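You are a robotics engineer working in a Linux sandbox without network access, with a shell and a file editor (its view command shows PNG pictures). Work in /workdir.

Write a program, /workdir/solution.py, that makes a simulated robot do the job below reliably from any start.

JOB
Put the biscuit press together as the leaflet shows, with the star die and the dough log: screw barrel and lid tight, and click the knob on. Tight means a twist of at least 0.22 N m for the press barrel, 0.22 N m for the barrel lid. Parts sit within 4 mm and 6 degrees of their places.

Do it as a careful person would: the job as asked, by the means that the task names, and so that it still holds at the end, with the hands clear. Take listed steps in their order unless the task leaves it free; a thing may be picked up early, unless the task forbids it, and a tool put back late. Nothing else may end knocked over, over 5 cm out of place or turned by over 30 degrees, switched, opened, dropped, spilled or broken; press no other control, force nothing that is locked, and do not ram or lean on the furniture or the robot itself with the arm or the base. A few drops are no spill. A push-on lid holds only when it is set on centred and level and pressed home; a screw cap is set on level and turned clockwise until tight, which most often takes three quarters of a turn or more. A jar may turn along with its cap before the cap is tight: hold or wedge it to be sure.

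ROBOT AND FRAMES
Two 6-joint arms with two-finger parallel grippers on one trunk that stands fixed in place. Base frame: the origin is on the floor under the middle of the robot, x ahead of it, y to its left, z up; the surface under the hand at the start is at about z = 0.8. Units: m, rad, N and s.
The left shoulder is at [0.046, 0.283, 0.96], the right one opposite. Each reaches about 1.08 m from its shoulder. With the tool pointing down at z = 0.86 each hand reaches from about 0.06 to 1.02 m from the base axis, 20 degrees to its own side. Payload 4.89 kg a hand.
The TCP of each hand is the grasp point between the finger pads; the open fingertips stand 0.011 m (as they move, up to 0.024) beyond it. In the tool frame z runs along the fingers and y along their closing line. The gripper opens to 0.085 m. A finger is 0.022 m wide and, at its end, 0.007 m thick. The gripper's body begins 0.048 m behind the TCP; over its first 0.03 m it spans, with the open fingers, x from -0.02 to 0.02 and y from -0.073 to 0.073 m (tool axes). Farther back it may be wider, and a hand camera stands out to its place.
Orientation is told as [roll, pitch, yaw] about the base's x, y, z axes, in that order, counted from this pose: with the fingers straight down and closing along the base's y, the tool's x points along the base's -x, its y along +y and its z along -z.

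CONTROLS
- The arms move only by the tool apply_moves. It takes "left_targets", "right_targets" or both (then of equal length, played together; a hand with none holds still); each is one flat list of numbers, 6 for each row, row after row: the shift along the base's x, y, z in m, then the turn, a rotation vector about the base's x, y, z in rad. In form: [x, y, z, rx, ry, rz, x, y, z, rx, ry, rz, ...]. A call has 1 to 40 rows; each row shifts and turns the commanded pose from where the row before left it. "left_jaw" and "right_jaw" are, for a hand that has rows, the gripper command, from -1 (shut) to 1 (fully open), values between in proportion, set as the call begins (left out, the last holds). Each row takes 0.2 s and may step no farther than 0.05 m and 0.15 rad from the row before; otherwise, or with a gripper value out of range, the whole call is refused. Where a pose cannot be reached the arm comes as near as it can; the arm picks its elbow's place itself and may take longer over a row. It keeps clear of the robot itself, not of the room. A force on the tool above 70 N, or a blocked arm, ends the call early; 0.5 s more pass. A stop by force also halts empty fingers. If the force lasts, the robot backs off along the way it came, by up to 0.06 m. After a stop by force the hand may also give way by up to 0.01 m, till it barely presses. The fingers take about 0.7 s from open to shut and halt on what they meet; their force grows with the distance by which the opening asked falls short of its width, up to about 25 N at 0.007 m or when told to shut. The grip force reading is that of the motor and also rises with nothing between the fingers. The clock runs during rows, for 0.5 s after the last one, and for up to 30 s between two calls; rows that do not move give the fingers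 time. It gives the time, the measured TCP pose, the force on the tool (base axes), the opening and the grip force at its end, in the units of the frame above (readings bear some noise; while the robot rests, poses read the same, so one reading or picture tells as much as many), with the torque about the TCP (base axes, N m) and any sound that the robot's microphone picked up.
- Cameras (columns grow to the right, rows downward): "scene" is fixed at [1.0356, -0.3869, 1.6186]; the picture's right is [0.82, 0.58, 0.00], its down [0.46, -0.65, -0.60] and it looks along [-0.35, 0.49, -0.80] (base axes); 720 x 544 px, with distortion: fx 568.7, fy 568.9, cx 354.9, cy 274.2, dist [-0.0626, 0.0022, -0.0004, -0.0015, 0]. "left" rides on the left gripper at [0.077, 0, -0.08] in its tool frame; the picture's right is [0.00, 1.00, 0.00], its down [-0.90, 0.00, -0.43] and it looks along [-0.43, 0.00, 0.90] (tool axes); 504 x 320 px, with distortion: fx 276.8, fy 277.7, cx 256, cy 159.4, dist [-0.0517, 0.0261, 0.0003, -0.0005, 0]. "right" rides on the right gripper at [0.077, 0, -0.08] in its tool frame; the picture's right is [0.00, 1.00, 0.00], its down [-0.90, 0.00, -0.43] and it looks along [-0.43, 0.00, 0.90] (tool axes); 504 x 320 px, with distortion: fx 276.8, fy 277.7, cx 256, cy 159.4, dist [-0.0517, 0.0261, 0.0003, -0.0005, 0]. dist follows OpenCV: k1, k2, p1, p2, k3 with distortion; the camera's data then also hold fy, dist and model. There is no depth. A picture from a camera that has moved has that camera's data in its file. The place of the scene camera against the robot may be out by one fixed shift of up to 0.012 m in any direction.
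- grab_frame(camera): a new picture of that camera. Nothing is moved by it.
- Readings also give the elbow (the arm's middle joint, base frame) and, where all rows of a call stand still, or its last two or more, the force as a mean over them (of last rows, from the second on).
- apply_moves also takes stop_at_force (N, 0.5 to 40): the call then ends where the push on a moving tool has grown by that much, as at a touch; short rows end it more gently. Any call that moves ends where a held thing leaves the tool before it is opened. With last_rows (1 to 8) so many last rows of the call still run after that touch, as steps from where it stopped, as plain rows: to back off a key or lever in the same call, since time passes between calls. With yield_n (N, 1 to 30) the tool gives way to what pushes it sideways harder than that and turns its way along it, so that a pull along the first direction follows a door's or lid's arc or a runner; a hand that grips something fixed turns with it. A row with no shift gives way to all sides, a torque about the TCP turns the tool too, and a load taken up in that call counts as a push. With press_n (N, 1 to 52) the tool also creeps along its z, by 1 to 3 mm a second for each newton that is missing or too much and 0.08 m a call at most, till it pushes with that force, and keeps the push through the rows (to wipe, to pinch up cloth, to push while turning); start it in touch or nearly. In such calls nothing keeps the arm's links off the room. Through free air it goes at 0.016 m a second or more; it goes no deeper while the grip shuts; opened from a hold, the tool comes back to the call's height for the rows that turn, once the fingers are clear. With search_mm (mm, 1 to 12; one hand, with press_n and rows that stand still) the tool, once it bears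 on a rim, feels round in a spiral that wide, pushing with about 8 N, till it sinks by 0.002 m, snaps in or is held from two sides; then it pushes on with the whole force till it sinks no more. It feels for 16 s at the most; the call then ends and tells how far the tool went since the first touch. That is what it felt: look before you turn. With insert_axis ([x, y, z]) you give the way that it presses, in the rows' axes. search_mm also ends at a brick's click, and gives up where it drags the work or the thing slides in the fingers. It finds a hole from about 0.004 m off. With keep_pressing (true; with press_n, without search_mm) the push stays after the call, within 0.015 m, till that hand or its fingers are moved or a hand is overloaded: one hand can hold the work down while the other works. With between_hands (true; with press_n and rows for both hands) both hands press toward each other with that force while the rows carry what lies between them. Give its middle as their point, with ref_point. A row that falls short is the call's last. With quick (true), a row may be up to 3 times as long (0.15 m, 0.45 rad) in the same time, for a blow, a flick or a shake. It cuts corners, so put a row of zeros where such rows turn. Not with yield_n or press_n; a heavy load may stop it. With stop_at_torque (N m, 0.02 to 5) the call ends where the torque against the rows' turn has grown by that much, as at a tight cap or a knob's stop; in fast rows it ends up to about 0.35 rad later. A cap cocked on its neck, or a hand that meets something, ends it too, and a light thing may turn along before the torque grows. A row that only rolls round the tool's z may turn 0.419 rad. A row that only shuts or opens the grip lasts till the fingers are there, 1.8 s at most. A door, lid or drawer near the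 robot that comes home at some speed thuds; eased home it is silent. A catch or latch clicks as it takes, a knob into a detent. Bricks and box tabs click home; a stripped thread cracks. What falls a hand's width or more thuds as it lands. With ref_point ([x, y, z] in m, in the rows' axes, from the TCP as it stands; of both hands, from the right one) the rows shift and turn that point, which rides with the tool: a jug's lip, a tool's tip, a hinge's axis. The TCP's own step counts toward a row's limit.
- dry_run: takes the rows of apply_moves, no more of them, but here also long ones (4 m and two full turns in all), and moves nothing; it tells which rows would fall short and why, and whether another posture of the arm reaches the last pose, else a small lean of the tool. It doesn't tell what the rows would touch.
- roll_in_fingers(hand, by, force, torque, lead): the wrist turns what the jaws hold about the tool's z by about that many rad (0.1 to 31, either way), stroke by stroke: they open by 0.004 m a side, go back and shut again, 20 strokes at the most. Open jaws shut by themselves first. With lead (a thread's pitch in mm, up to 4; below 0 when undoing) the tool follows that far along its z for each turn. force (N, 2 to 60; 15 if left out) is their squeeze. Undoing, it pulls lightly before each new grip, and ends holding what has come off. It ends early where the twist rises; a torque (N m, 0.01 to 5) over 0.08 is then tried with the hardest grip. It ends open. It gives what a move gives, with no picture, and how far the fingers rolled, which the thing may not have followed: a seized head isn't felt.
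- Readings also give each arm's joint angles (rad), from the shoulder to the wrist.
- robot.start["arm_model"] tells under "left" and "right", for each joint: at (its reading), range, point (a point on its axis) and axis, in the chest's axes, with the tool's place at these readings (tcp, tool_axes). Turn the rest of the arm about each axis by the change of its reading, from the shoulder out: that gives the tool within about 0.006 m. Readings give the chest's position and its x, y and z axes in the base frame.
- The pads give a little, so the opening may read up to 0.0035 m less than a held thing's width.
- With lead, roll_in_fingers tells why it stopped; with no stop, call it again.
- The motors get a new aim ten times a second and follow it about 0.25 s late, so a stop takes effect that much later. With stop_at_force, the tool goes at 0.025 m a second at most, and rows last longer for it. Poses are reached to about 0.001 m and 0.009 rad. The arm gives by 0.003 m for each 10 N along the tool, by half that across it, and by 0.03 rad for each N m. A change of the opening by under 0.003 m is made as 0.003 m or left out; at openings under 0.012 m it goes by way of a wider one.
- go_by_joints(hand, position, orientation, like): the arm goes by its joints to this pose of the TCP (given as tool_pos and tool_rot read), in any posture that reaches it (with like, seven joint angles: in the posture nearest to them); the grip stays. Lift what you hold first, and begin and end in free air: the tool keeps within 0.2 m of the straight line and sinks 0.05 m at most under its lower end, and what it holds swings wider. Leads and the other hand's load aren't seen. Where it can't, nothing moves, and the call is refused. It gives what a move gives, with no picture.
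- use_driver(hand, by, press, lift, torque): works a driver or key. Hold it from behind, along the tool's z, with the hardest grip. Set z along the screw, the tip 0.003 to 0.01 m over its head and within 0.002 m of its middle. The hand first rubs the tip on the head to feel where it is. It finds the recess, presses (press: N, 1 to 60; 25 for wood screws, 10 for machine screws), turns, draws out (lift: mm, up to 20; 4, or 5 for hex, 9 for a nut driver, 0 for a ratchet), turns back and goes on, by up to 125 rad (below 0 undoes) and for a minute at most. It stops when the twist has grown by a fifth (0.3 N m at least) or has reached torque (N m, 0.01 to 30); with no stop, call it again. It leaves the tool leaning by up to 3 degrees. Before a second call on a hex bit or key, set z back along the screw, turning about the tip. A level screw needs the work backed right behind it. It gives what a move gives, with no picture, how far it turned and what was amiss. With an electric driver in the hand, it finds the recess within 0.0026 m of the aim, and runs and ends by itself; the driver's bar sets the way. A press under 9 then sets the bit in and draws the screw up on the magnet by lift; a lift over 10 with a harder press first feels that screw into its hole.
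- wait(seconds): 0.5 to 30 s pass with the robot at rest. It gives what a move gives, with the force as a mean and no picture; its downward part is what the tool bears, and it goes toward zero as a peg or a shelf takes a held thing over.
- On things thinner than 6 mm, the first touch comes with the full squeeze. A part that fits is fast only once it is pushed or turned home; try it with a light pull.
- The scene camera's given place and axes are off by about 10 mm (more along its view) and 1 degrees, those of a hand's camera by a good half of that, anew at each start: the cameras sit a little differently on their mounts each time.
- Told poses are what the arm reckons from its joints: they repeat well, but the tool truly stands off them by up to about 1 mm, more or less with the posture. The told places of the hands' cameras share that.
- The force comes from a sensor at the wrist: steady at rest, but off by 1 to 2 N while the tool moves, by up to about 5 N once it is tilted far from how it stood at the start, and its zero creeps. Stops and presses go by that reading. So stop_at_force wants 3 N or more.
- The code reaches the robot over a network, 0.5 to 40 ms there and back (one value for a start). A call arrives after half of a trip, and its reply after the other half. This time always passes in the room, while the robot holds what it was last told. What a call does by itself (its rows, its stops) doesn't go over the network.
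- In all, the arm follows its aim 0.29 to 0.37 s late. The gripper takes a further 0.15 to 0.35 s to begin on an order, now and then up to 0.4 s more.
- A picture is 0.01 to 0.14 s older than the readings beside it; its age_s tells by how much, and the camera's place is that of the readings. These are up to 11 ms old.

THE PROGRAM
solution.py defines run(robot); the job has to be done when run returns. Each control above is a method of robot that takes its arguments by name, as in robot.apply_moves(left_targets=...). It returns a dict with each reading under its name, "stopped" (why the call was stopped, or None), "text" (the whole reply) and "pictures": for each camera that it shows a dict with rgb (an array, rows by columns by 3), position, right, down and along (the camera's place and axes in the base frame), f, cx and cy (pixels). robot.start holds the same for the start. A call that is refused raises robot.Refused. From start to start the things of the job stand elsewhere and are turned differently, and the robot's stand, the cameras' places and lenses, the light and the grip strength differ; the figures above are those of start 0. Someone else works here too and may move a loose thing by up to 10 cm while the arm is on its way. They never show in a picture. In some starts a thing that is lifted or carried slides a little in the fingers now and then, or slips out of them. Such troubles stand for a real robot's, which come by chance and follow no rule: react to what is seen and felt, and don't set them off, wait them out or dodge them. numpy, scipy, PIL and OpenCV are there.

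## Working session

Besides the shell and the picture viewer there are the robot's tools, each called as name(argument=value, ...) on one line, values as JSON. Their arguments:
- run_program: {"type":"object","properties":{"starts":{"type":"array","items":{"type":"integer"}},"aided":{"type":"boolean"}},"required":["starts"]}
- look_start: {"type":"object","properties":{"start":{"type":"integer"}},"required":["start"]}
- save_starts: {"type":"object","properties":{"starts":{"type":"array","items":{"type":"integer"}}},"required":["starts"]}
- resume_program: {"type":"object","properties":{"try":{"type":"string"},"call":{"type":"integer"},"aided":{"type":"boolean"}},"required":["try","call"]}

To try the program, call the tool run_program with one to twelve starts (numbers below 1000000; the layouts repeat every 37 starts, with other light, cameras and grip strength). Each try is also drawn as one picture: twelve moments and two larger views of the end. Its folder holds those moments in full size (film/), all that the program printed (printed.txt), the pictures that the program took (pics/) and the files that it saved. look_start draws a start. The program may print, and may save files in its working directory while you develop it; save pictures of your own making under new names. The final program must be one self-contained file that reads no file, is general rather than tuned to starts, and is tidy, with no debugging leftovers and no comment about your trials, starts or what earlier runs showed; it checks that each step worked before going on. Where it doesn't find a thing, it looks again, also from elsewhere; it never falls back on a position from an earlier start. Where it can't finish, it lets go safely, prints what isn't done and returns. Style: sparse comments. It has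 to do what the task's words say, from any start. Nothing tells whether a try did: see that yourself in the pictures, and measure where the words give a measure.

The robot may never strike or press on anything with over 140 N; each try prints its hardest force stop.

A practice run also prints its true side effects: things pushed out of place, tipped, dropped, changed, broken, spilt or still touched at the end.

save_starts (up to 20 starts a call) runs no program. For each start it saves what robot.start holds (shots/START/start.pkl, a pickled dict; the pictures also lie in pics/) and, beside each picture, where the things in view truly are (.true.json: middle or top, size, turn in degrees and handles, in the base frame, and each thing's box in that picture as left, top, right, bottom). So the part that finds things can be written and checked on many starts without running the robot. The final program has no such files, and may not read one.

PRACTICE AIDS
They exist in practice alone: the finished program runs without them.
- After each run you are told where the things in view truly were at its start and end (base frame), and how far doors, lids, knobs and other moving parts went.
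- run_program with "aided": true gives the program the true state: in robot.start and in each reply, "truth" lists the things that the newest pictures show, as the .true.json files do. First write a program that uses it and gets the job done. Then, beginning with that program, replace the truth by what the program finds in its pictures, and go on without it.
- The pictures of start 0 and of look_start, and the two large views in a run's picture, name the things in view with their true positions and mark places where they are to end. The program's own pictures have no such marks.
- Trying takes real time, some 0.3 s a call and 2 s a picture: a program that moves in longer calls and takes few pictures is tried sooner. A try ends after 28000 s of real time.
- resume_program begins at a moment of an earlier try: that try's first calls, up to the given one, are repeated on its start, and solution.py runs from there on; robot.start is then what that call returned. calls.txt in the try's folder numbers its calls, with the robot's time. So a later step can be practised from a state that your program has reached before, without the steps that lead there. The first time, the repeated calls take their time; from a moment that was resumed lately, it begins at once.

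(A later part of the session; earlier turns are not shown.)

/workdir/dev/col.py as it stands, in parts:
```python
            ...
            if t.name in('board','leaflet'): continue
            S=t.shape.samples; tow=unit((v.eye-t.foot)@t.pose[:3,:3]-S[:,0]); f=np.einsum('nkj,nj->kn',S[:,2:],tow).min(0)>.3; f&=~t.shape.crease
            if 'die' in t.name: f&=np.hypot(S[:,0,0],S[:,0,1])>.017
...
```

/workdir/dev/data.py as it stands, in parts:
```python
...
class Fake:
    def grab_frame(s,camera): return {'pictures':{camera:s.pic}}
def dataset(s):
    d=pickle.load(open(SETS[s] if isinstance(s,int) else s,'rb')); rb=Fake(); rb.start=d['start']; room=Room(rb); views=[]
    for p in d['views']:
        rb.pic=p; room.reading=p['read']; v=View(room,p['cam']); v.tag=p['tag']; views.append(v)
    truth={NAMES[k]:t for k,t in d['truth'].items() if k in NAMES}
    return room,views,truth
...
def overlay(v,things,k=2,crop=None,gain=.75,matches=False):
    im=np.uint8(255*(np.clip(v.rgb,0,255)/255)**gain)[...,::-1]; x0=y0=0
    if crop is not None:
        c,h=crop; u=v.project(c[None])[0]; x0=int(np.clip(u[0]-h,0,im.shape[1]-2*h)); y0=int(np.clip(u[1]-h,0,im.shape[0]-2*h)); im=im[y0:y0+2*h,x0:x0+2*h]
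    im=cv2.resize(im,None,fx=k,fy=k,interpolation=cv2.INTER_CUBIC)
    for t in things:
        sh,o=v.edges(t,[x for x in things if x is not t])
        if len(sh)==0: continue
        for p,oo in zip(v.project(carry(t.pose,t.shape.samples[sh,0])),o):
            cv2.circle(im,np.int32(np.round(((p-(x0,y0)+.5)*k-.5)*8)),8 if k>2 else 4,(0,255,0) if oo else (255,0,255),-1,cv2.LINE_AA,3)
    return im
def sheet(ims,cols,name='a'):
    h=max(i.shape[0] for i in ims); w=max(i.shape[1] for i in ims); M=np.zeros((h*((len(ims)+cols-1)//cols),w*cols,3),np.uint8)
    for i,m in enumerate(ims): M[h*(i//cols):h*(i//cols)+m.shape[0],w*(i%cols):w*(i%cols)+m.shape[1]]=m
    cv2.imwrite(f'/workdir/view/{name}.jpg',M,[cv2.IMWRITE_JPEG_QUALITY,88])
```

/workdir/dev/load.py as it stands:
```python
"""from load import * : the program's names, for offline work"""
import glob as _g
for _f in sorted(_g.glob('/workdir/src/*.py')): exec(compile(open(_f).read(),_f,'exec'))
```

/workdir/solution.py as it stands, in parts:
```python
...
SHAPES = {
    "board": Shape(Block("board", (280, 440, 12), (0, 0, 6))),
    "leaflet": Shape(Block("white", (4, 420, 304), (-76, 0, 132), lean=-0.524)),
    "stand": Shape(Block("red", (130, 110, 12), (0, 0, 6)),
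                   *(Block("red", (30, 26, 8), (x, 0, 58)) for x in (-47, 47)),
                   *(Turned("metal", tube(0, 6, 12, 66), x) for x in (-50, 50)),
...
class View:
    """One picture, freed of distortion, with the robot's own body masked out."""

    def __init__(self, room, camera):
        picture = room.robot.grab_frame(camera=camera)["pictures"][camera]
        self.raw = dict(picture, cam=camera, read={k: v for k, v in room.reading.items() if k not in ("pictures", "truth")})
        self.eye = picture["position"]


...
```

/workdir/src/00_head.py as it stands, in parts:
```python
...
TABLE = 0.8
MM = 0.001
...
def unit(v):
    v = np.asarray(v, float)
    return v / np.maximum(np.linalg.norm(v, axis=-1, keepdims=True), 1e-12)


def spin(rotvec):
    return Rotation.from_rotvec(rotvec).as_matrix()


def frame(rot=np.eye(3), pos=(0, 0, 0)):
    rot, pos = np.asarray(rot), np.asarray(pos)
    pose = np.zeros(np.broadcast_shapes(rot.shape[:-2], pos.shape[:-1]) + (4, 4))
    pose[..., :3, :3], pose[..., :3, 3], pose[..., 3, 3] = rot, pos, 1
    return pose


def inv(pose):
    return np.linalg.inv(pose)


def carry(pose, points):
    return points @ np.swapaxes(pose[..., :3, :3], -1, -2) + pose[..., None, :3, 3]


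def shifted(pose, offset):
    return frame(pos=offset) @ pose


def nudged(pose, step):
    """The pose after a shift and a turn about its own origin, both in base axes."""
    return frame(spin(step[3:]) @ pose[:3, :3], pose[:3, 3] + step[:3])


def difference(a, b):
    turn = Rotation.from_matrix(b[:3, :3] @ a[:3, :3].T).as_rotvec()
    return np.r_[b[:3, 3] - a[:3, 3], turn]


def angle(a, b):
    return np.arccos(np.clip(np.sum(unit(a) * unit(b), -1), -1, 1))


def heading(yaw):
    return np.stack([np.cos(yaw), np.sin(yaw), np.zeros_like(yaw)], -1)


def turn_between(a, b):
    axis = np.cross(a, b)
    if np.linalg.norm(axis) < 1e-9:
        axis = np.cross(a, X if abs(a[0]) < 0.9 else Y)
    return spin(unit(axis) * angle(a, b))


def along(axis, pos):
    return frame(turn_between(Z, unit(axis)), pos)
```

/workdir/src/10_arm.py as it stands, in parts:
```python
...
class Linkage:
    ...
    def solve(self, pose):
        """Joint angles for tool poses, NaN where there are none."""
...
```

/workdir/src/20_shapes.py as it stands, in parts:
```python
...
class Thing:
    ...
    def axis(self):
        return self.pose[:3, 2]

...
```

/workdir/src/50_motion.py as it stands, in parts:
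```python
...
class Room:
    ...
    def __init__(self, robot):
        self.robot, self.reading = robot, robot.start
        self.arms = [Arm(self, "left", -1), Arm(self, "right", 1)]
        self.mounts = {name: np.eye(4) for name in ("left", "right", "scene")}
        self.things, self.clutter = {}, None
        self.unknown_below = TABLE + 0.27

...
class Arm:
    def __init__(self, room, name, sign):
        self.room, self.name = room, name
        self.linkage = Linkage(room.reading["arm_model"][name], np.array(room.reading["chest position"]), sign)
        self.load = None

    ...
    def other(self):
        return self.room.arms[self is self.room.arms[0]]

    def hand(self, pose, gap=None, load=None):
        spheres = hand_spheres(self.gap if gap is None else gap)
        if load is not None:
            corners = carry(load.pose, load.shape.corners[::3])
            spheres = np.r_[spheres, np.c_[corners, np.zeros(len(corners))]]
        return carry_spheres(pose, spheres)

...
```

```bash
cd /workdir; cat > src/30_view.py <<'E'


# ---------------------------------------------------------------- pictures

BOARD_RGB = np.array([90, 120, 146])
ANY = (-999, 999)
COLOURS = {  # ranges of hue in degrees, of saturation and of log brightness
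    "red": ((-12, 17), (0.2, 9), ANY),
    "brown": ((17, 45), (0.2, 9), ANY),
    "tan": ((46, 66), (0.24, 9), ANY),
    "yellow": ((66, 112), (0.2, 9), ANY),
    "green": ((122, 188), (0.2, 9), ANY),
    "blue": ((195, 240), (0.18, 9), ANY),
    "black": (ANY, (-1, 0.17), (0, 4.6)),
    "grey": (ANY, (-1, 0.17), (4.25, 9)),
    "white": (ANY, (-1, 0.17), (4.7, 9)),
}
MARCH = np.geomspace(0.002, 0.16, 32)


def within(value, limits, softness):
    return np.clip(0.5 + np.minimum(value - limits[0], limits[1] - value) / softness, 0, 1)


def colour_maps(rgb):
    r, g, b = np.moveaxis(np.log(np.maximum(rgb, 0) + 12), -1, 0)
    hue, saturation = (np.degrees(np.arctan2(g - b, r - g)) + 60) % 360 - 60, np.hypot(g - b, r - g)
    return {name: np.float32(within(hue, hues, 6) * within(saturation, saturations, 0.08) * within((r + g + b) / 3, levels, 0.25))
            for name, (hues, saturations, levels) in COLOURS.items()}


class View:
    """One picture, freed of distortion, with the robot's own body masked out."""

    def __init__(self, room, camera):
        picture = room.robot.grab_frame(camera=camera)["pictures"][camera]
        self.room, self.camera = room, camera
        self.told = frame(np.array([picture["right"], picture["down"], picture["along"]]).T, picture["position"])
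        self.focal = np.array([picture["f"], picture.get("fy", picture["f"])])
        self.centre = np.array([picture["cx"], picture["cy"]])
        lens = np.vstack([np.c_[np.diag(self.focal), self.centre], Z])
        size = picture["rgb"].shape[1::-1]
        maps = cv2.initUndistortRectifyMap(lens, np.array(picture.get("dist", np.zeros(5))), None, lens, size, cv2.CV_32FC1)
        self.rgb = cv2.remap(np.float32(picture["rgb"]), *maps, cv2.INTER_CUBIC, borderMode=cv2.BORDER_REPLICATE)
        smooth = cv2.GaussianBlur(self.rgb, (0, 0), 0.6)
        self.slopes = [cv2.Scharr(smooth, cv2.CV_32F, *order, scale=1 / 32) for order in ((1, 0), (0, 1))]
        self.open = self.past_robot()
        bluish = (smooth[..., 2] > 1.35 * smooth[..., 0]) & (smooth[..., 1] > 1.15 * smooth[..., 0]) & (self.open > 0)
        if camera not in room.gains and bluish.sum() > 4000:
            room.gains[camera] = np.float32(BOARD_RGB / np.median(smooth[bluish], 0))
        self.colours = colour_maps(smooth * room.gains.get(camera, 1))

    def past_robot(self):
        mask = np.zeros(self.rgb.shape[:2], np.uint8)
        mask[3:-3, 3:-3] = 1
        for arm in self.room.arms:
            spheres = np.r_[arm.hand(arm.pose), arm.linkage.spheres(arm.joints)]
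            depth = carry(inv(self.pose), spheres[:, :3])[:, 2]
            margin = 0.003 if arm.name == self.camera else 0.012
            for pixel, radius, z in zip(self.project(spheres[:, :3]), spheres[:, 3], depth):
                if z > 1.5 * radius + 0.02:
                    cv2.circle(mask, np.int32(pixel.round()), int((radius + margin) * self.focal[0] / z) + 1, 0, -1)
        return mask

    @property
    def pose(self):
        return self.told @ self.room.mounts[self.camera]

    @property
    def eye(self):
        return self.pose[:3, 3]

    def project(self, points):
        pose = self.pose
        local = (points - pose[:3, 3]) @ pose[:3, :3]
        return np.clip(local[..., :2] / np.maximum(local[..., 2:], 1e-6), -9, 9) * self.focal + self.centre

    def sample(self, image, pixels):
        grid = np.float32(pixels).reshape(len(pixels), -1, 2)
        return cv2.remap(image, grid, None, cv2.INTER_LINEAR).reshape(pixels.shape[:-1] + image.shape[2:])

    def sees(self, points):
        return self.sample(self.open, self.project(points)) > 0

    def hidden(self, points, things):
        sight = unit(self.eye - points)
        hidden = np.zeros(len(points), bool)
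        for thing in things:
            miss = np.linalg.norm(np.cross(thing.middle - points, sight), axis=1)
            near = np.flatnonzero(~hidden & (miss < thing.shape.reach))
            if len(near):
                hidden[near] = thing.distance(points[near, None] + MARCH[:, None] * sight[near, None]).min(1) < -0.3 * MM
        return hidden

    def edges(self, thing, others=(), rough=False):
        """The thing's edges as this view shows them (rough: a few samples of the outline), or None."""
        shape = thing.shape
        toward = (self.eye - thing.foot) @ thing.pose[:3, :3] - shape.samples[:, 0]
        facing = np.einsum("nkj,nj->kn", shape.samples[:, 2:], toward) > 0
        outline = facing[0] != facing[1]
        shown = np.flatnonzero(outline if rough else outline | shape.crease & facing[0])
        shown = shown[::1 + rough * (len(shown) // 100)]
        shown = shown[self.sees(carry(thing.pose, shape.samples[shown, 0]))]
        blockers = [thing, *(other for other in others if other.name != thing.name)]
        shown = shown[~self.hidden(carry(thing.pose, shape.samples[shown, 0]), blockers)]
        return Edges(self, thing, shape.samples[shown], outline[shown]) if len(shown) > 5 else None


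class Edges:
    """Samples of a thing's edges in one view, and the search for them across their direction."""

    def __init__(self, view, thing, samples, outline):
        self.view, self.outline, self.colour = view, outline, view.colours[thing.shape.colour]
        self.points = carry(thing.pose, samples[:, 0])
        self.pixels = view.project(self.points)
        moves = (view.project(self.points[:, None] + 1e-5 * np.eye(3)) - self.pixels[:, None]) / 1e-5
        rot = thing.pose[:3, :3]
        across = unit(np.einsum("nj,njk->nk", samples[:, 1] @ rot.T, moves))[:, ::-1] * (1, -1)
        outward = np.einsum("nj,njk,nk->n", (samples[:, 2] + samples[:, 3]) @ rot.T, moves, across)
        self.across = across * np.where(outward < 0, -1, 1)[:, None]
        self.rates = np.einsum("njk,nk->nj", moves, self.across)

    def read(self, image, steps):
        return self.view.sample(image, self.pixels[:, None] + np.array(steps)[:, None] * self.across[:, None])

    def search(self, reach, rough=False):
        """How many pixels off the best edge within reach lies, and how much to trust it."""
        steps = np.arange(-reach - 1, reach + 1.1, 0.5)
        if rough:
            strength = clear = 15 * np.maximum(self.read(self.colour, steps - 1.5) - self.read(self.colour, steps + 1.5), 0)
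        else:
            gx, gy = (self.read(slope, steps) for slope in self.view.slopes)
            nx, ny = self.across.T[:, :, None, None]
            strength = np.linalg.norm(gx * nx + gy * ny, axis=-1)
            clear = np.maximum(strength - 2 * np.linalg.norm(gx * ny - gy * nx, axis=-1), 0)
        here, before, after = strength[:, 2:-2], strength[:, :-4], strength[:, 4:]
        peak = (here >= strength[:, 1:-3]) & (here > strength[:, 3:-1])
        quality = peak * (clear * self.read(self.view.open, steps))[:, 2:-2]
        best = np.arange(len(here)), np.argmax(np.sqrt(quality) * np.exp(-(steps[2:-2] / reach) ** 2), 1)
        bend = np.maximum(2 * here[best] - before[best] - after[best], 1e-3)
        offsets = steps[2:-2][best[1]] + np.clip((after[best] - before[best]) / (2 * bend), -0.5, 0.5)
        return offsets, quality[best] ** 2 / (quality[best] ** 2 + 16)
E
cat > src/40_fit.py <<'E'


# ---------------------------------------------------------------- fitting shapes to pictures

LOOSE = np.array([0.03, 0.03, 0.02, 0.6, 0.6, 0.6])
FLAT = np.array([0.03, 0.03, 1e-5, 1e-4, 1e-4, 0.6])
ROUGH, FINE = (14, 10, 7, 5), (4, 3, 2, 2)


def robust_step(rows, offsets, weights, scale, slack, drift):
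    """Least squares that shrugs off wrong matches, with a spring toward where each unknown began."""
    step = np.zeros(len(slack))
    for width in 3 * scale, 1.5 * scale, scale:
        weighted = rows.T * weights / (1 + ((offsets - rows @ step) / width) ** 2) / (2 * scale) ** 2
        step = np.linalg.solve(weighted @ rows + np.diag(slack ** -2.0), weighted @ offsets - drift / slack ** 2)
    return step


def fit(thing, views, reaches, slack=LOOSE, others=(), axes=np.eye(3)):
    """Moves the thing until its edges lie on those in the pictures; slack is its freedom along and about the axes."""
    drift = np.zeros(6)
    for reach in reaches:
        rough = reach > FINE[0]
        seen = filter(None, (view.edges(thing, others, rough) for view in views))
        found = [(edges.points, edges.rates, *edges.search(reach, rough)) for edges in seen]
        if not found:
            break
        points, rates, offsets, weights = map(np.concatenate, zip(*found))
        middle = thing.middle
        rows = np.c_[rates @ axes, np.cross(points - middle, rates) @ axes]
        step = robust_step(rows, offsets, weights, reach / 4, slack, drift)
        drift += step
        thing.pose = frame(spin(axes @ step[3:]), middle + axes @ step[:3]) @ shifted(thing.pose, -middle)
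    return thing


def agreement(thing, views, others=()):
    """From 0 to 1: how well the pictures bear out the thing's edges and colour where it is thought to be."""
    sharp, coloured = [], []
    for edges in filter(None, (view.edges(thing, others) for view in views)):
        offsets, weights = edges.search(2)
        sharp.append(weights * np.exp(-(offsets / 1.2) ** 2))
        inside, outside = edges.read(edges.colour, (-2.5, 2.5))[edges.outline].T
        coloured.append(inside * (1 - 0.7 * outside))
    if not sharp or len(np.concatenate(coloured)) < 15:
        return 0.0
    return float(np.concatenate(sharp).mean() * np.sqrt(np.concatenate(coloured).mean()))


def calibrate(room, things, views, reaches):
    """Finds how the cameras sit on their mounts, along with the poses of things that stand flat."""
    cameras = list(room.mounts)
    slack = np.concatenate([[0.01] * 3 + [0.02] * 3] * len(cameras)
                           + [[0.0003] * 3 + [0.0005] * 3] * len(views) + [FLAT] * len(things))
    for reach in reaches:
        found, rough = [], reach > FINE[0]
        for (v, view), (t, thing) in product(enumerate(views), enumerate(things)):
            edges = view.edges(thing, room.things.values(), rough)
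            if edges:
                points, rates, rot = edges.points, edges.rates, view.pose[:3, :3]
                rows = np.zeros((len(points), len(slack) // 6, 6))
                rows[:, cameras.index(view.camera)] = -np.c_[rates @ rot, np.cross(points - view.eye, rates) @ rot]
                rows[:, len(cameras) + v] = rows[:, cameras.index(view.camera)]
                rows[:, t - len(things)] = np.c_[rates, np.cross(points - thing.foot, rates)]
                found.append((rows.reshape(len(points), -1), *edges.search(reach, rough)))
        if not found:
            return
        drift = np.zeros(len(slack))
        drift[:6 * len(cameras)] = np.ravel([difference(np.eye(4), room.mounts[camera]) for camera in cameras])
        steps = robust_step(*map(np.concatenate, zip(*found)), reach / 4, slack, drift).reshape(-1, 6)
        for camera, step in zip(cameras, steps):
            room.mounts[camera] = room.mounts[camera] @ nudged(np.eye(4), step)
        for thing, step in zip(things, steps[-len(things):]):
            thing.pose = nudged(thing.pose, step)
E
cat > src/45_find.py <<'E'


# ---------------------------------------------------------------- finding things

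CELL = 0.005
GRID = np.stack(np.meshgrid(np.arange(0.25, 1.15, CELL), np.arange(-0.65, 0.7, CELL), [TABLE], indexing="ij"), -1)[:, :, 0]
BOARD_TOP = TABLE + SHAPES["board"].height
TWO_ENDED = ("die", "flower die", "ribbon die", "log", "collar")
LOOSE_THINGS = ("flower die", "die", "collar", "lid", "knob", "ribbon die", "piston", "barrel", "log")
FOUND = 0.25


def colour_plan(views, colour, height):
    """How much of a colour the views show, on average, at each place of a level plane."""
    total, count = np.zeros((2,) + GRID.shape[:2])
    for view in views:
        pixels = view.project(GRID + Z * (height - TABLE))
        seen = view.sample(view.open, pixels)
        total += seen * view.sample(view.colours[colour], pixels)
        count += seen
    return total / (count + 0.3)


def blobs(views, name, others):
    """Places where the views agree on a blob of the thing's colour and size, best first."""
    shape = SHAPES[name]
    size = shape.radius / CELL
    heights = {"stand": [0.012], "barrel": [0.025, 0.045]}.get(name, [0.0, 0.012, 0.024]) + np.array(BOARD_TOP)
    plans = np.array([colour_plan(views, shape.colour, height) for height in heights])
    response = ndimage.gaussian_filter(plans, (0, size / 2, size / 2)) - ndimage.gaussian_filter(plans, (0, 1.3 * size, 1.3 * size))
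    best = response.max(0)
    peaks = np.nonzero((best == ndimage.maximum_filter(best, int(2 * size) | 1)) & (best > 0.08))
    places = GRID[peaks] + Z * (heights[response.argmax(0)[peaks], None] - TABLE)
    return [place for place in places[np.argsort(-best[peaks])]
            if all(other.distance(place[None])[0] > 0.006 for other in others if other.name != "board")]


def floor_under(room, point):
    board = room.things["board"]
    return BOARD_TOP if board.distance(np.array([[*point[:2], BOARD_TOP]]))[0] < MM else TABLE


def nearest_views(views, point, count):
    showing = [view for view in views if view.sees(point[None])[0]]
    return sorted(showing, key=lambda view: np.linalg.norm(view.eye - point) / view.focal[0])[:count]


def guesses(room, name, place):
    """Ways in which the thing may be standing or lying at a place."""
    shape, floor = SHAPES[name], floor_under(room, place)
    if name == "stand":
        return [frame(spin(Z * yaw), (*place[:2], floor)) for yaw in np.arange(6) * np.pi / 6]
    ends = [Z] if name in TWO_ENDED or name == "piston" else [Z, -Z]
    sides = heading(np.arange(4 if name in TWO_ENDED else 8) * np.pi / 4)
    lead = 0.006 if name == "piston" else shape.middle[2]
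    return [along(axis, np.r_[place[:2], floor + (lead if axis[2] else shape.radius)] - axis * lead) for axis in [*ends, *sides]]


def settle(room, thing, views):
    """Refines a pose, and sets the thing exactly level where it seems to stand on the board or the table."""
    others = room.things.values()
    fit(thing, views, FINE, LOOSE, others)
    if thing.name in TWO_ENDED and thing.axis[2] < 0:
        thing.pose = along(-thing.axis, thing.foot + thing.axis * thing.shape.height)
    thing.score = agreement(thing, views, others)
    if abs(thing.axis[2]) > np.cos(0.2):
        up = Z * np.sign(thing.axis[2])
        floor = min(TABLE, BOARD_TOP, key=lambda z: abs(z + thing.shape.middle[2] - thing.middle[2]))
        foot = np.r_[thing.middle[:2], floor + thing.shape.height * (up[2] < 0)]
        level = fit(Thing(thing.name, frame(turn_between(thing.axis, up) @ thing.pose[:3, :3], foot)), views, FINE[1:], FLAT, others)
        level.score = agreement(level, views, others)
        if level.score > 0.88 * thing.score:
            return level
    return thing


def identify(room, name, place, views):
    """The best fit of the named thing near a place."""
    views = nearest_views(views, place, 5)
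    slack = FLAT if name == "stand" else LOOSE
    tries = [fit(Thing(name, pose), views[:4], ROUGH + FINE[:1], slack) for pose in guesses(room, name, place)]
    tries.sort(key=lambda thing: -agreement(thing, views[:4]))
    tries = [settle(room, thing, views) for thing in tries[:3]]
    return max(tries, key=lambda thing: thing.score * resting(room, thing))


def resting(room, thing):
    """1 where the thing touches the board or the table, less where it would hover or be sunk in."""
    corners = carry(thing.pose, thing.shape.corners)
    gap = min(corners[:, 2].min() - TABLE, room.things["board"].distance(corners).min())
    return float(np.exp(-(max(abs(gap) - 0.004, 0) / 0.008) ** 2))


def search(room, name, views, count=5):
    """Looks for the named thing anywhere in the views."""
    others = [thing for thing in room.things.values() if thing.name != name]
    best = Thing(name, np.eye(4))
    for place in blobs(views, name, others)[:count]:
        thing = identify(room, name, place, views)
        thing.score *= resting(room, thing)
        best = max(best, thing, key=lambda each: each.score)
    return best


def find_board(views):
    plan = colour_plan(views, "blue", BOARD_TOP) > 0.4
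    labels, count = ndimage.label(ndimage.binary_opening(plan, iterations=2))
    cells = labels == 1 + np.argmax(np.bincount(labels.ravel(), minlength=2)[1:])
    if cells.sum() * CELL ** 2 < 0.04:
        return None
    centre, size, yaw = cv2.minAreaRect(np.float32(GRID[cells][:, :2]))
    yaw = np.radians((yaw + 90 * (size[0] > size[1]) + 90) % 180 - 90)
    return Thing("board", frame(spin(Z * yaw), (*centre, TABLE)))


def find_leaflet(room, views):
    """The leaflet stands between the robot and the board."""
    board = room.things["board"]
    tries = [fit(Thing("leaflet", board.pose @ frame(pos=(x, y, 0))), views, (20, 14, 10, 7) + FINE, FLAT)
             for x, y in product((-0.15, -0.18, -0.21, -0.25), (-0.05, 0, 0.05))]
    for thing in tries:
        thing.score = agreement(thing, views)
    return max(tries, key=lambda thing: thing.score)


class Clutter:
    """Whatever else stands on the table: the space that no view has shown to be empty."""
    LEVELS = np.arange(0.0175, 0.13, CELL)
    TALLEST = {"brown": 0.0, "blue": 0.012, "tan": 0.05}

    def __init__(self):
        self.voxels = GRID[:, :, None] + self.LEVELS[:, None] * Z
        self.empty = np.zeros(self.voxels.shape[:3], bool)

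    def carve(self, views, things):
        for view in views:
            headroom = np.zeros(view.open.shape, np.float32)
            for colour, height in self.TALLEST.items():
                headroom[(view.colours[colour] > 0.7) & (view.open > 0)] = 1 - height
            headroom = cv2.erode(headroom, np.ones((3, 3), np.uint8))
            self.empty |= view.sample(headroom, view.project(self.voxels)) > 1 - self.LEVELS
        for thing in things:
            if thing.name != "board":
                near = np.linalg.norm((GRID - thing.middle)[..., :2], axis=-1) < thing.shape.reach + 0.02
                self.empty[near] |= np.logical_or.accumulate(thing.distance(self.voxels[near]) < 0.011, -1)
        solid = np.logical_and.accumulate(~self.empty, -1)
        solid = ndimage.binary_opening(solid, np.ones((2, 2, 1), bool))
        self.table = np.float32(ndimage.distance_transform_edt(~solid) * CELL - CELL / 2)

    def distance(self, points):
        index = np.moveaxis((points - self.voxels[0, 0, 0]) / CELL, -1, 0)
        above = np.maximum(points[..., 2] - self.voxels[0, 0, -1, 2], 0)
        return np.hypot(np.maximum(ndimage.map_coordinates(self.table, index, order=1, mode="nearest"), 0), above)
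E
sed -i 's/        self.things, self.clutter = {}, None/        self.gains, self.things, self.clutter = {}, {}, None/' src/50_motion.py
cd dev; python3 - <<'E'
s=open('data.py').read()
s=s.replace('''        sh,o=v.edges(t,[x for x in things if x is not t])
        if len(sh)==0: continue
        for p,oo in zip(v.project(carry(t.pose,t.shape.samples[sh,0])),o):''','''        e=v.edges(t,things)
        if not e: continue
        for p,oo in zip(e.pixels,e.outline):''')
open('data.py','w').write(s)
E
cat > t3.py <<'E'
from data import *
import sys
np.set_printoptions(precision=1,suppress=True,linewidth=160)
for s in map(int,sys.argv[1:]):
    room,allv,truth=dataset(s); t0=time.time(); M,P=pickle.load(open(f'pose{s}.pkl','rb'))
    b0=find_board(allv[:1]); views=allv[:5]
    b=room.things['board']=find_board(views); e0=(b0.foot-P['board'][:3,3])[:2]*1000,(b.foot-P['board'][:3,3])[:2]*1000
    calibrate(room,[b],views,ROUGH+FINE); l=room.things['leaflet']=find_leaflet(room,views)
    print('==',s,*e0,'leaflet %.2f'%l.score,difference(P['leaflet'],l.pose)[[0,1,5]]*1000,round(time.time()-t0,1))
    views=[v for v in allv if v.tag in('scene','high','mid')]
    calibrate(room,[b],views,FINE)
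    for n in ('stand',)+LOOSE_THINGS:
        t0=time.time(); res=[]
        for place in blobs(views,n,list(room.things.values()))[:5]:
            t=identify(room,n,place,views); t.score*=resting(room,t); res.append(t)
        t=max(res,key=lambda t:t.score); room.things[n]=t
        if n in P:
            r=Thing(n,P[n]); a=np.degrees(angle(t.axis,r.axis)); a=min(a,180-a) if n in TWO_ENDED else a; e=np.linalg.norm(t.middle-r.middle)*1000
            print('  %-10s'%n,'err %4.1f mm %4.1f deg'%(e,a),'tilt %3d'%truth[n]['tilt'],' '.join('%.2f'%x.score for x in res),'%.1fs'%(time.time()-t0),'BAD'*int(e>3 or a>8))
        if n=='stand': calibrate(room,[b,t],views,FINE[1:])
E
export OMP_NUM_THREADS=1 OPENBLAS_NUM_THREADS=1; python3 t3.py 2 21 22 24
```

```text
== 2 [-6.7  2.3] [-1.7 -0.2] leaflet 0.64 [-0.6  0.9  0. ] 0.5
  stand      err  0.7 mm  0.0 deg tilt   0 0.34 0.07 0.07 5.7s 
  flower die err  1.0 mm  0.0 deg tilt   0 0.72 0.09 0.3s 
  die        err  1.0 mm  0.5 deg tilt  28 0.11 0.42 0.12 0.18 0.17 0.5s 
  collar     err  0.4 mm  0.0 deg tilt   0 0.73 0.05 0.01 0.35 0.23 0.4s 
  lid        err 741.9 mm 126.7 deg tilt   0 0.52 0.07 0.59 0.60 0.40 1.1s BAD
  knob       err  0.6 mm  0.0 deg tilt   0 0.71 0.16 0.25 0.37 0.24 0.8s 
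  ribbon die err  0.4 mm  0.0 deg tilt   0 0.24 0.64 0.10 0.22 0.14 0.6s 
  piston     err  0.3 mm  0.0 deg tilt   0 0.59 0.10 0.15 0.04 0.36 1.0s 
  barrel     err  0.9 mm  0.5 deg tilt  97 0.44 0.04 0.15 0.05 0.13 1.9s 
  log        err 606.9 mm 49.7 deg tilt   0 0.66 0.09 0.70 0.19 0.69 0.6s BAD
== 21 [-6.9 33.3] [0.6 3.3] leaflet 0.76 [-0.3 -0.3 -2.5] 0.4
  stand      err  1.3 mm  0.0 deg tilt   0 0.32 0.06 0.08 0.03 0.03 6.2s 
  flower die err  0.5 mm  0.0 deg tilt   0 0.53 0.08 0.3s 
  die        err  0.1 mm  0.0 deg tilt   0 0.56 0.10 0.29 0.25 0.14 0.5s 
  collar     err 553.5 mm 77.5 deg tilt   0 0.54 0.21 0.55 0.46 0.43 0.4s BAD
  lid        err 718.9 mm 28.4 deg tilt   0 0.58 0.69 0.05 0.04 0.38 1.1s BAD
  knob       err  0.5 mm  1.5 deg tilt  64 0.36 0.14 0.13 0.07 0.16 0.8s 
  ribbon die err  1.0 mm  0.0 deg tilt   0 0.15 0.54 0.08 0.32 0.44 0.7s 
  piston     err 464.8 mm 26.0 deg tilt   0 0.57 0.11 0.07 0.34 0.58 1.2s BAD
  barrel     err  0.8 mm  0.2 deg tilt  97 0.46 0.06 0.03 0.11 0.05 1.8s 
  log        err  0.7 mm  0.0 deg tilt   0 0.53 0.19 0.20 0.48 0.46 0.6s 
== 22 [-3.7 24.6] [-3.7  4.6] leaflet 0.73 [-0.6 -0.5  0.6] 0.5
  stand      err  1.2 mm  0.1 deg tilt   0 0.34 0.04 0.07 6.1s 
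  flower die err  0.6 mm  0.0 deg tilt   0 0.77 0.45 0.3s 
  die        err  0.5 mm  0.0 deg tilt   0 0.81 0.11 0.23 0.08 0.15 0.6s 
  collar     err  0.7 mm  1.0 deg tilt  50 0.74 0.44 0.24 0.18 0.08 0.6s 
  lid        err  0.3 mm  0.0 deg tilt   0 0.48 0.05 0.13 0.35 0.36 1.0s 
  knob       err  0.5 mm  0.0 deg tilt   0 0.63 0.09 0.03 0.21 0.23 0.7s 
  ribbon die err  1.5 mm  0.7 deg tilt   0 0.67 0.37 0.05 0.46 0.25 0.7s 
  piston     err  4.1 mm  7.8 deg tilt  26 0.36 0.14 0.06 0.16 0.07 1.4s BAD
  barrel     err  0.6 mm  1.4 deg tilt  99 0.43 0.04 0.08 0.10 0.16 1.7s 
  log        err 693.1 mm 17.0 deg tilt   0 0.71 0.13 0.26 0.76 0.10 0.7s BAD
== 24 [ 24.5 -17.2] [-1.   0.6] leaflet 0.72 [-0.4  0.   2.4] 0.5
  stand      err  0.3 mm  0.0 deg tilt   0 0.36 0.05 0.08 0.03 7.5s 
  flower die err  0.3 mm  0.0 deg tilt   0 0.76 0.75 0.3s 
  die        err  0.3 mm  0.0 deg tilt   0 0.82 0.13 0.26 0.10 0.5s 
  collar     err  0.1 mm  0.0 deg tilt   0 0.69 0.20 0.19 0.19 0.08 0.6s 
  lid        err  0.4 mm  0.0 deg tilt   0 0.53 0.08 0.00 0.14 0.14 1.6s 
  knob       err  0.3 mm  0.0 deg tilt   0 0.68 0.10 0.10 0.01 0.21 1.0s 
  ribbon die err  0.2 mm  0.0 deg tilt   0 0.76 0.32 0.07 0.13 0.15 0.8s 
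  piston     err  0.4 mm  0.8 deg tilt 103 0.58 0.24 0.13 0.11 0.09 1.0s 
  barrel     err 526.4 mm 90.2 deg tilt 100 0.03 0.16 0.12 0.00 0.04 1.4s BAD
  log        err 659.1 mm 22.9 deg tilt   0 0.73 0.21 0.10 0.75 0.25 0.6s BAD
```

```bash
cd /workdir; python3 - <<'E'
p='src/45_find.py'; s=open(p).read()
a=s.index('def colour_plan'); b=s.index('def floor_under')
s=s[:a]+'''def colour_plans(views, colour, heights, known=()):
    """How much of a colour the views show at each place of some level planes, leaving out what is known."""
    points = GRID[:, :, None] + (np.array(heights)[:, None] - TABLE) * Z
    total, count = np.zeros((2,) + points.shape[:3])
    for view in views:
        pixels = view.project(points)
        seen = view.sample(view.past(known), pixels)
        total += seen * view.sample(view.colours[colour], pixels)
        count += seen
    return total / (count + 0.5) * (count >= min(3, len(views)))


def blobs(views, name, known):
    """Places where the views agree on a blob of the thing's colour and size, best first."""
    shape = SHAPES[name]
    size = shape.radius / CELL
    heights = BOARD_TOP + np.array({"stand": [0.012], "barrel": [0.025, 0.045]}.get(name, [0.0, 0.012, 0.024]))
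    plans = ndimage.gaussian_filter(colour_plans(views, shape.colour, heights, known), (size / 2, size / 2, 0))
    response = plans - ndimage.grey_opening(plans, (int(3 * size) | 1, int(3 * size) | 1, 1))
    best = response.max(-1)
    peaks = np.nonzero((best == ndimage.maximum_filter(best, int(2 * size) | 1)) & (best > 0.15))
    places = GRID[peaks] + Z * (heights[response.argmax(-1)[peaks], None] - TABLE)
    return places[np.argsort(-best[peaks])]


'''+s[b:]
s=s.replace('plan = colour_plan(views, "blue", BOARD_TOP) > 0.4','plan = colour_plans(views, "blue", [BOARD_TOP])[..., 0] > 0.35')
s=s.replace('''    lead = 0.006 if name == "piston" else shape.middle[2]
    return [along(axis, np.r_[place[:2], floor + (lead if axis[2] else shape.radius)] - axis * lead) for axis in [*ends, *sides]]''','''    leaning = unit(heading(np.arange(6) * np.pi / 3) + 2 * Z) if name == "piston" else []
    lead = 0.006 if name == "piston" else shape.middle[2]
    return [along(axis, np.r_[place[:2], floor + (lead if axis[2] else shape.radius)] - axis * lead)
            for axis in [*ends, *sides, *leaning]]''')
s=s.replace("others = [thing for thing in room.things.values() if thing.name != name]","others = [thing for thing in room.things.values() if thing.name not in (name, \"board\")]")
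open(p,'w').write(s)
p='src/30_view.py'; s=open(p).read()
s=s.replace('''    @property
    def pose(self):
        return self.told''','''    def past(self, things):
        mask = self.open.copy()
        for thing in things:
            points = carry(thing.pose, thing.shape.samples[thing.shape.crease, 0])
            points = points[(points - self.eye) @ self.pose[:3, 2] > 0.03]
            if len(points):
                cv2.fillConvexPoly(mask, cv2.convexHull(np.int32(self.project(points).round())), 0)
        return mask

    @property
    def pose(self):
        return self.told''')
open(p,'w').write(s)
p='dev/t3.py'; s=open(p).read()
s=s.replace("list(room.things.values()))[:5]","[t for t in room.things.values() if t.name!='board'])[:2 if n=='stand' else 5]")
s=s.replace("            print('  %-10s'%n,","            sc=sorted([x.score for x in res if np.linalg.norm(x.middle-t.middle)>.01]+[0])\n            if e>2.5 or a>5 or sc[-1]>.6*t.score or t.score<.33: print('  %-10s'%n,")
open(p,'w').write(s)
E
cd dev; export OMP_NUM_THREADS=1 OPENBLAS_NUM_THREADS=1; python3 t3.py 2 21 22 24 3 8 > /tmp/a.txt & python3 t3.py 13 14 16 20 31 34 > /tmp/b.txt; wait; cat /tmp/a.txt /tmp/b.txt
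```

```text
== 2 [-6.7  2.3] [-1.7 -0.2] leaflet 0.64 [-0.6  0.9  0. ] 0.5
  log        err 609.2 mm 49.8 deg tilt   0 0.65 0.11 0.73 0.18 0.19 0.7s BAD
== 21 [-6.9 33.3] [0.6 3.3] leaflet 0.76 [-0.3 -0.3 -2.5] 0.4
  stand      err  1.3 mm  0.0 deg tilt   0 0.32 2.4s 
== 22 [-3.7 24.6] [-3.7  4.6] leaflet 0.73 [-0.6 -0.5  0.6] 0.4
  ribbon die err  0.5 mm  0.0 deg tilt   0 0.61 0.37 0.11 0.13 0.26 0.7s 
== 24 [ 24.5 -17.2] [7.6 0.7] leaflet 0.72 [-0.4  0.   2.4] 0.5
== 3 [ 2.4 18.1] [-0.1  3.1] leaflet 0.86 [-0.2 -0.3  1.3] 0.4
  stand      err  0.5 mm  0.0 deg tilt   0 0.29 2.0s 
== 8 [ 5.8 -7.3] [ 1.1 -1.8] leaflet 0.72 [-0.2  0.2 -3.1] 0.4
== 13 [10.3 -2.4] [0.3 0.1] leaflet 0.81 [ 0.1  0.5 -3.1] 0.5
== 14 [ 0.2 15.6] [0.2 0.6] leaflet 0.74 [-0.2 -0.6  0.9] 0.4
  stand      err  2.5 mm  0.0 deg tilt   0 0.31 2.4s 
  barrel     err 12.1 mm 11.4 deg tilt 104 0.16 0.05 0.05 0.05 0.08 1.8s BAD
  log        err  0.5 mm  0.0 deg tilt   0 0.32 0.20 0.77 0.18 0.68 0.8s 
== 16 [-15.1  10.6] [-4.8  1.4] leaflet 0.72 [-0.4 -1.1  1. ] 0.4
== 20 [ 6.7 -9.6] [1.7 0.4] leaflet 0.77 [ 0.5 -0.2  3.6] 0.4
  stand      err  0.7 mm  0.0 deg tilt   0 0.33 2.5s 
  log        err  0.6 mm  0.0 deg tilt   0 0.23 0.66 0.24 0.43 0.57 0.7s 
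== 31 [15.1  5.1] [0.1 0.1] leaflet 0.76 [-0.4  0.5 -1.8] 0.4
== 34 [11.9 13.4] [-0.6  0.9] leaflet 0.78 [ 0.2 -0.6  0.3] 0.4
  log        err  0.4 mm  0.0 deg tilt   0 0.49 0.80 0.30 0.18 0.25 0.7s 
```

```bash
cd /workdir/dev; cat > t4.py <<'E'
from data import *
import sys
ims=[]
for a in sys.argv[1:]:
    s,n,k=a.split(','); s=int(s); room,allv,truth=dataset(s); room.mounts,P=pickle.load(open(f'pose{s}.pkl','rb'))
    room.things={m:Thing(m,p) for m,p in P.items() if m!=n}; views=[v for v in allv if v.tag in('scene','high','mid')]
    place=blobs(views,n,[t for t in room.things.values() if t.name!='board'])[int(k)]; t=identify(room,n,place,views); print(place,t.score,t.middle,t.axis)
    vs=nearest_views(views,place,5); ims+=[overlay(v,[t],3,(place,50)) for v in vs]+[np.zeros((300,300,3),np.uint8)]*(5-len(vs))
sheet(ims,5)
E
python3 t4.py 2,log,2 14,log,4 14,barrel,0
```

```text
[0.63  0.485 0.824] 0.6461430237546933 [0.63051928 0.47909967 0.82863994] [ 0.36831777 -0.66995536  0.64459432]
[0.66  0.475 0.812] 0.35651672364089054 [0.65441692 0.46963937 0.83125135] [ 0.37990847 -0.43089414  0.81853515]
[0.875 0.215 0.837] 0.11213630323823601 [0.88036698 0.22716682 0.84898372] [0.4993256  0.86640508 0.00402232]
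```

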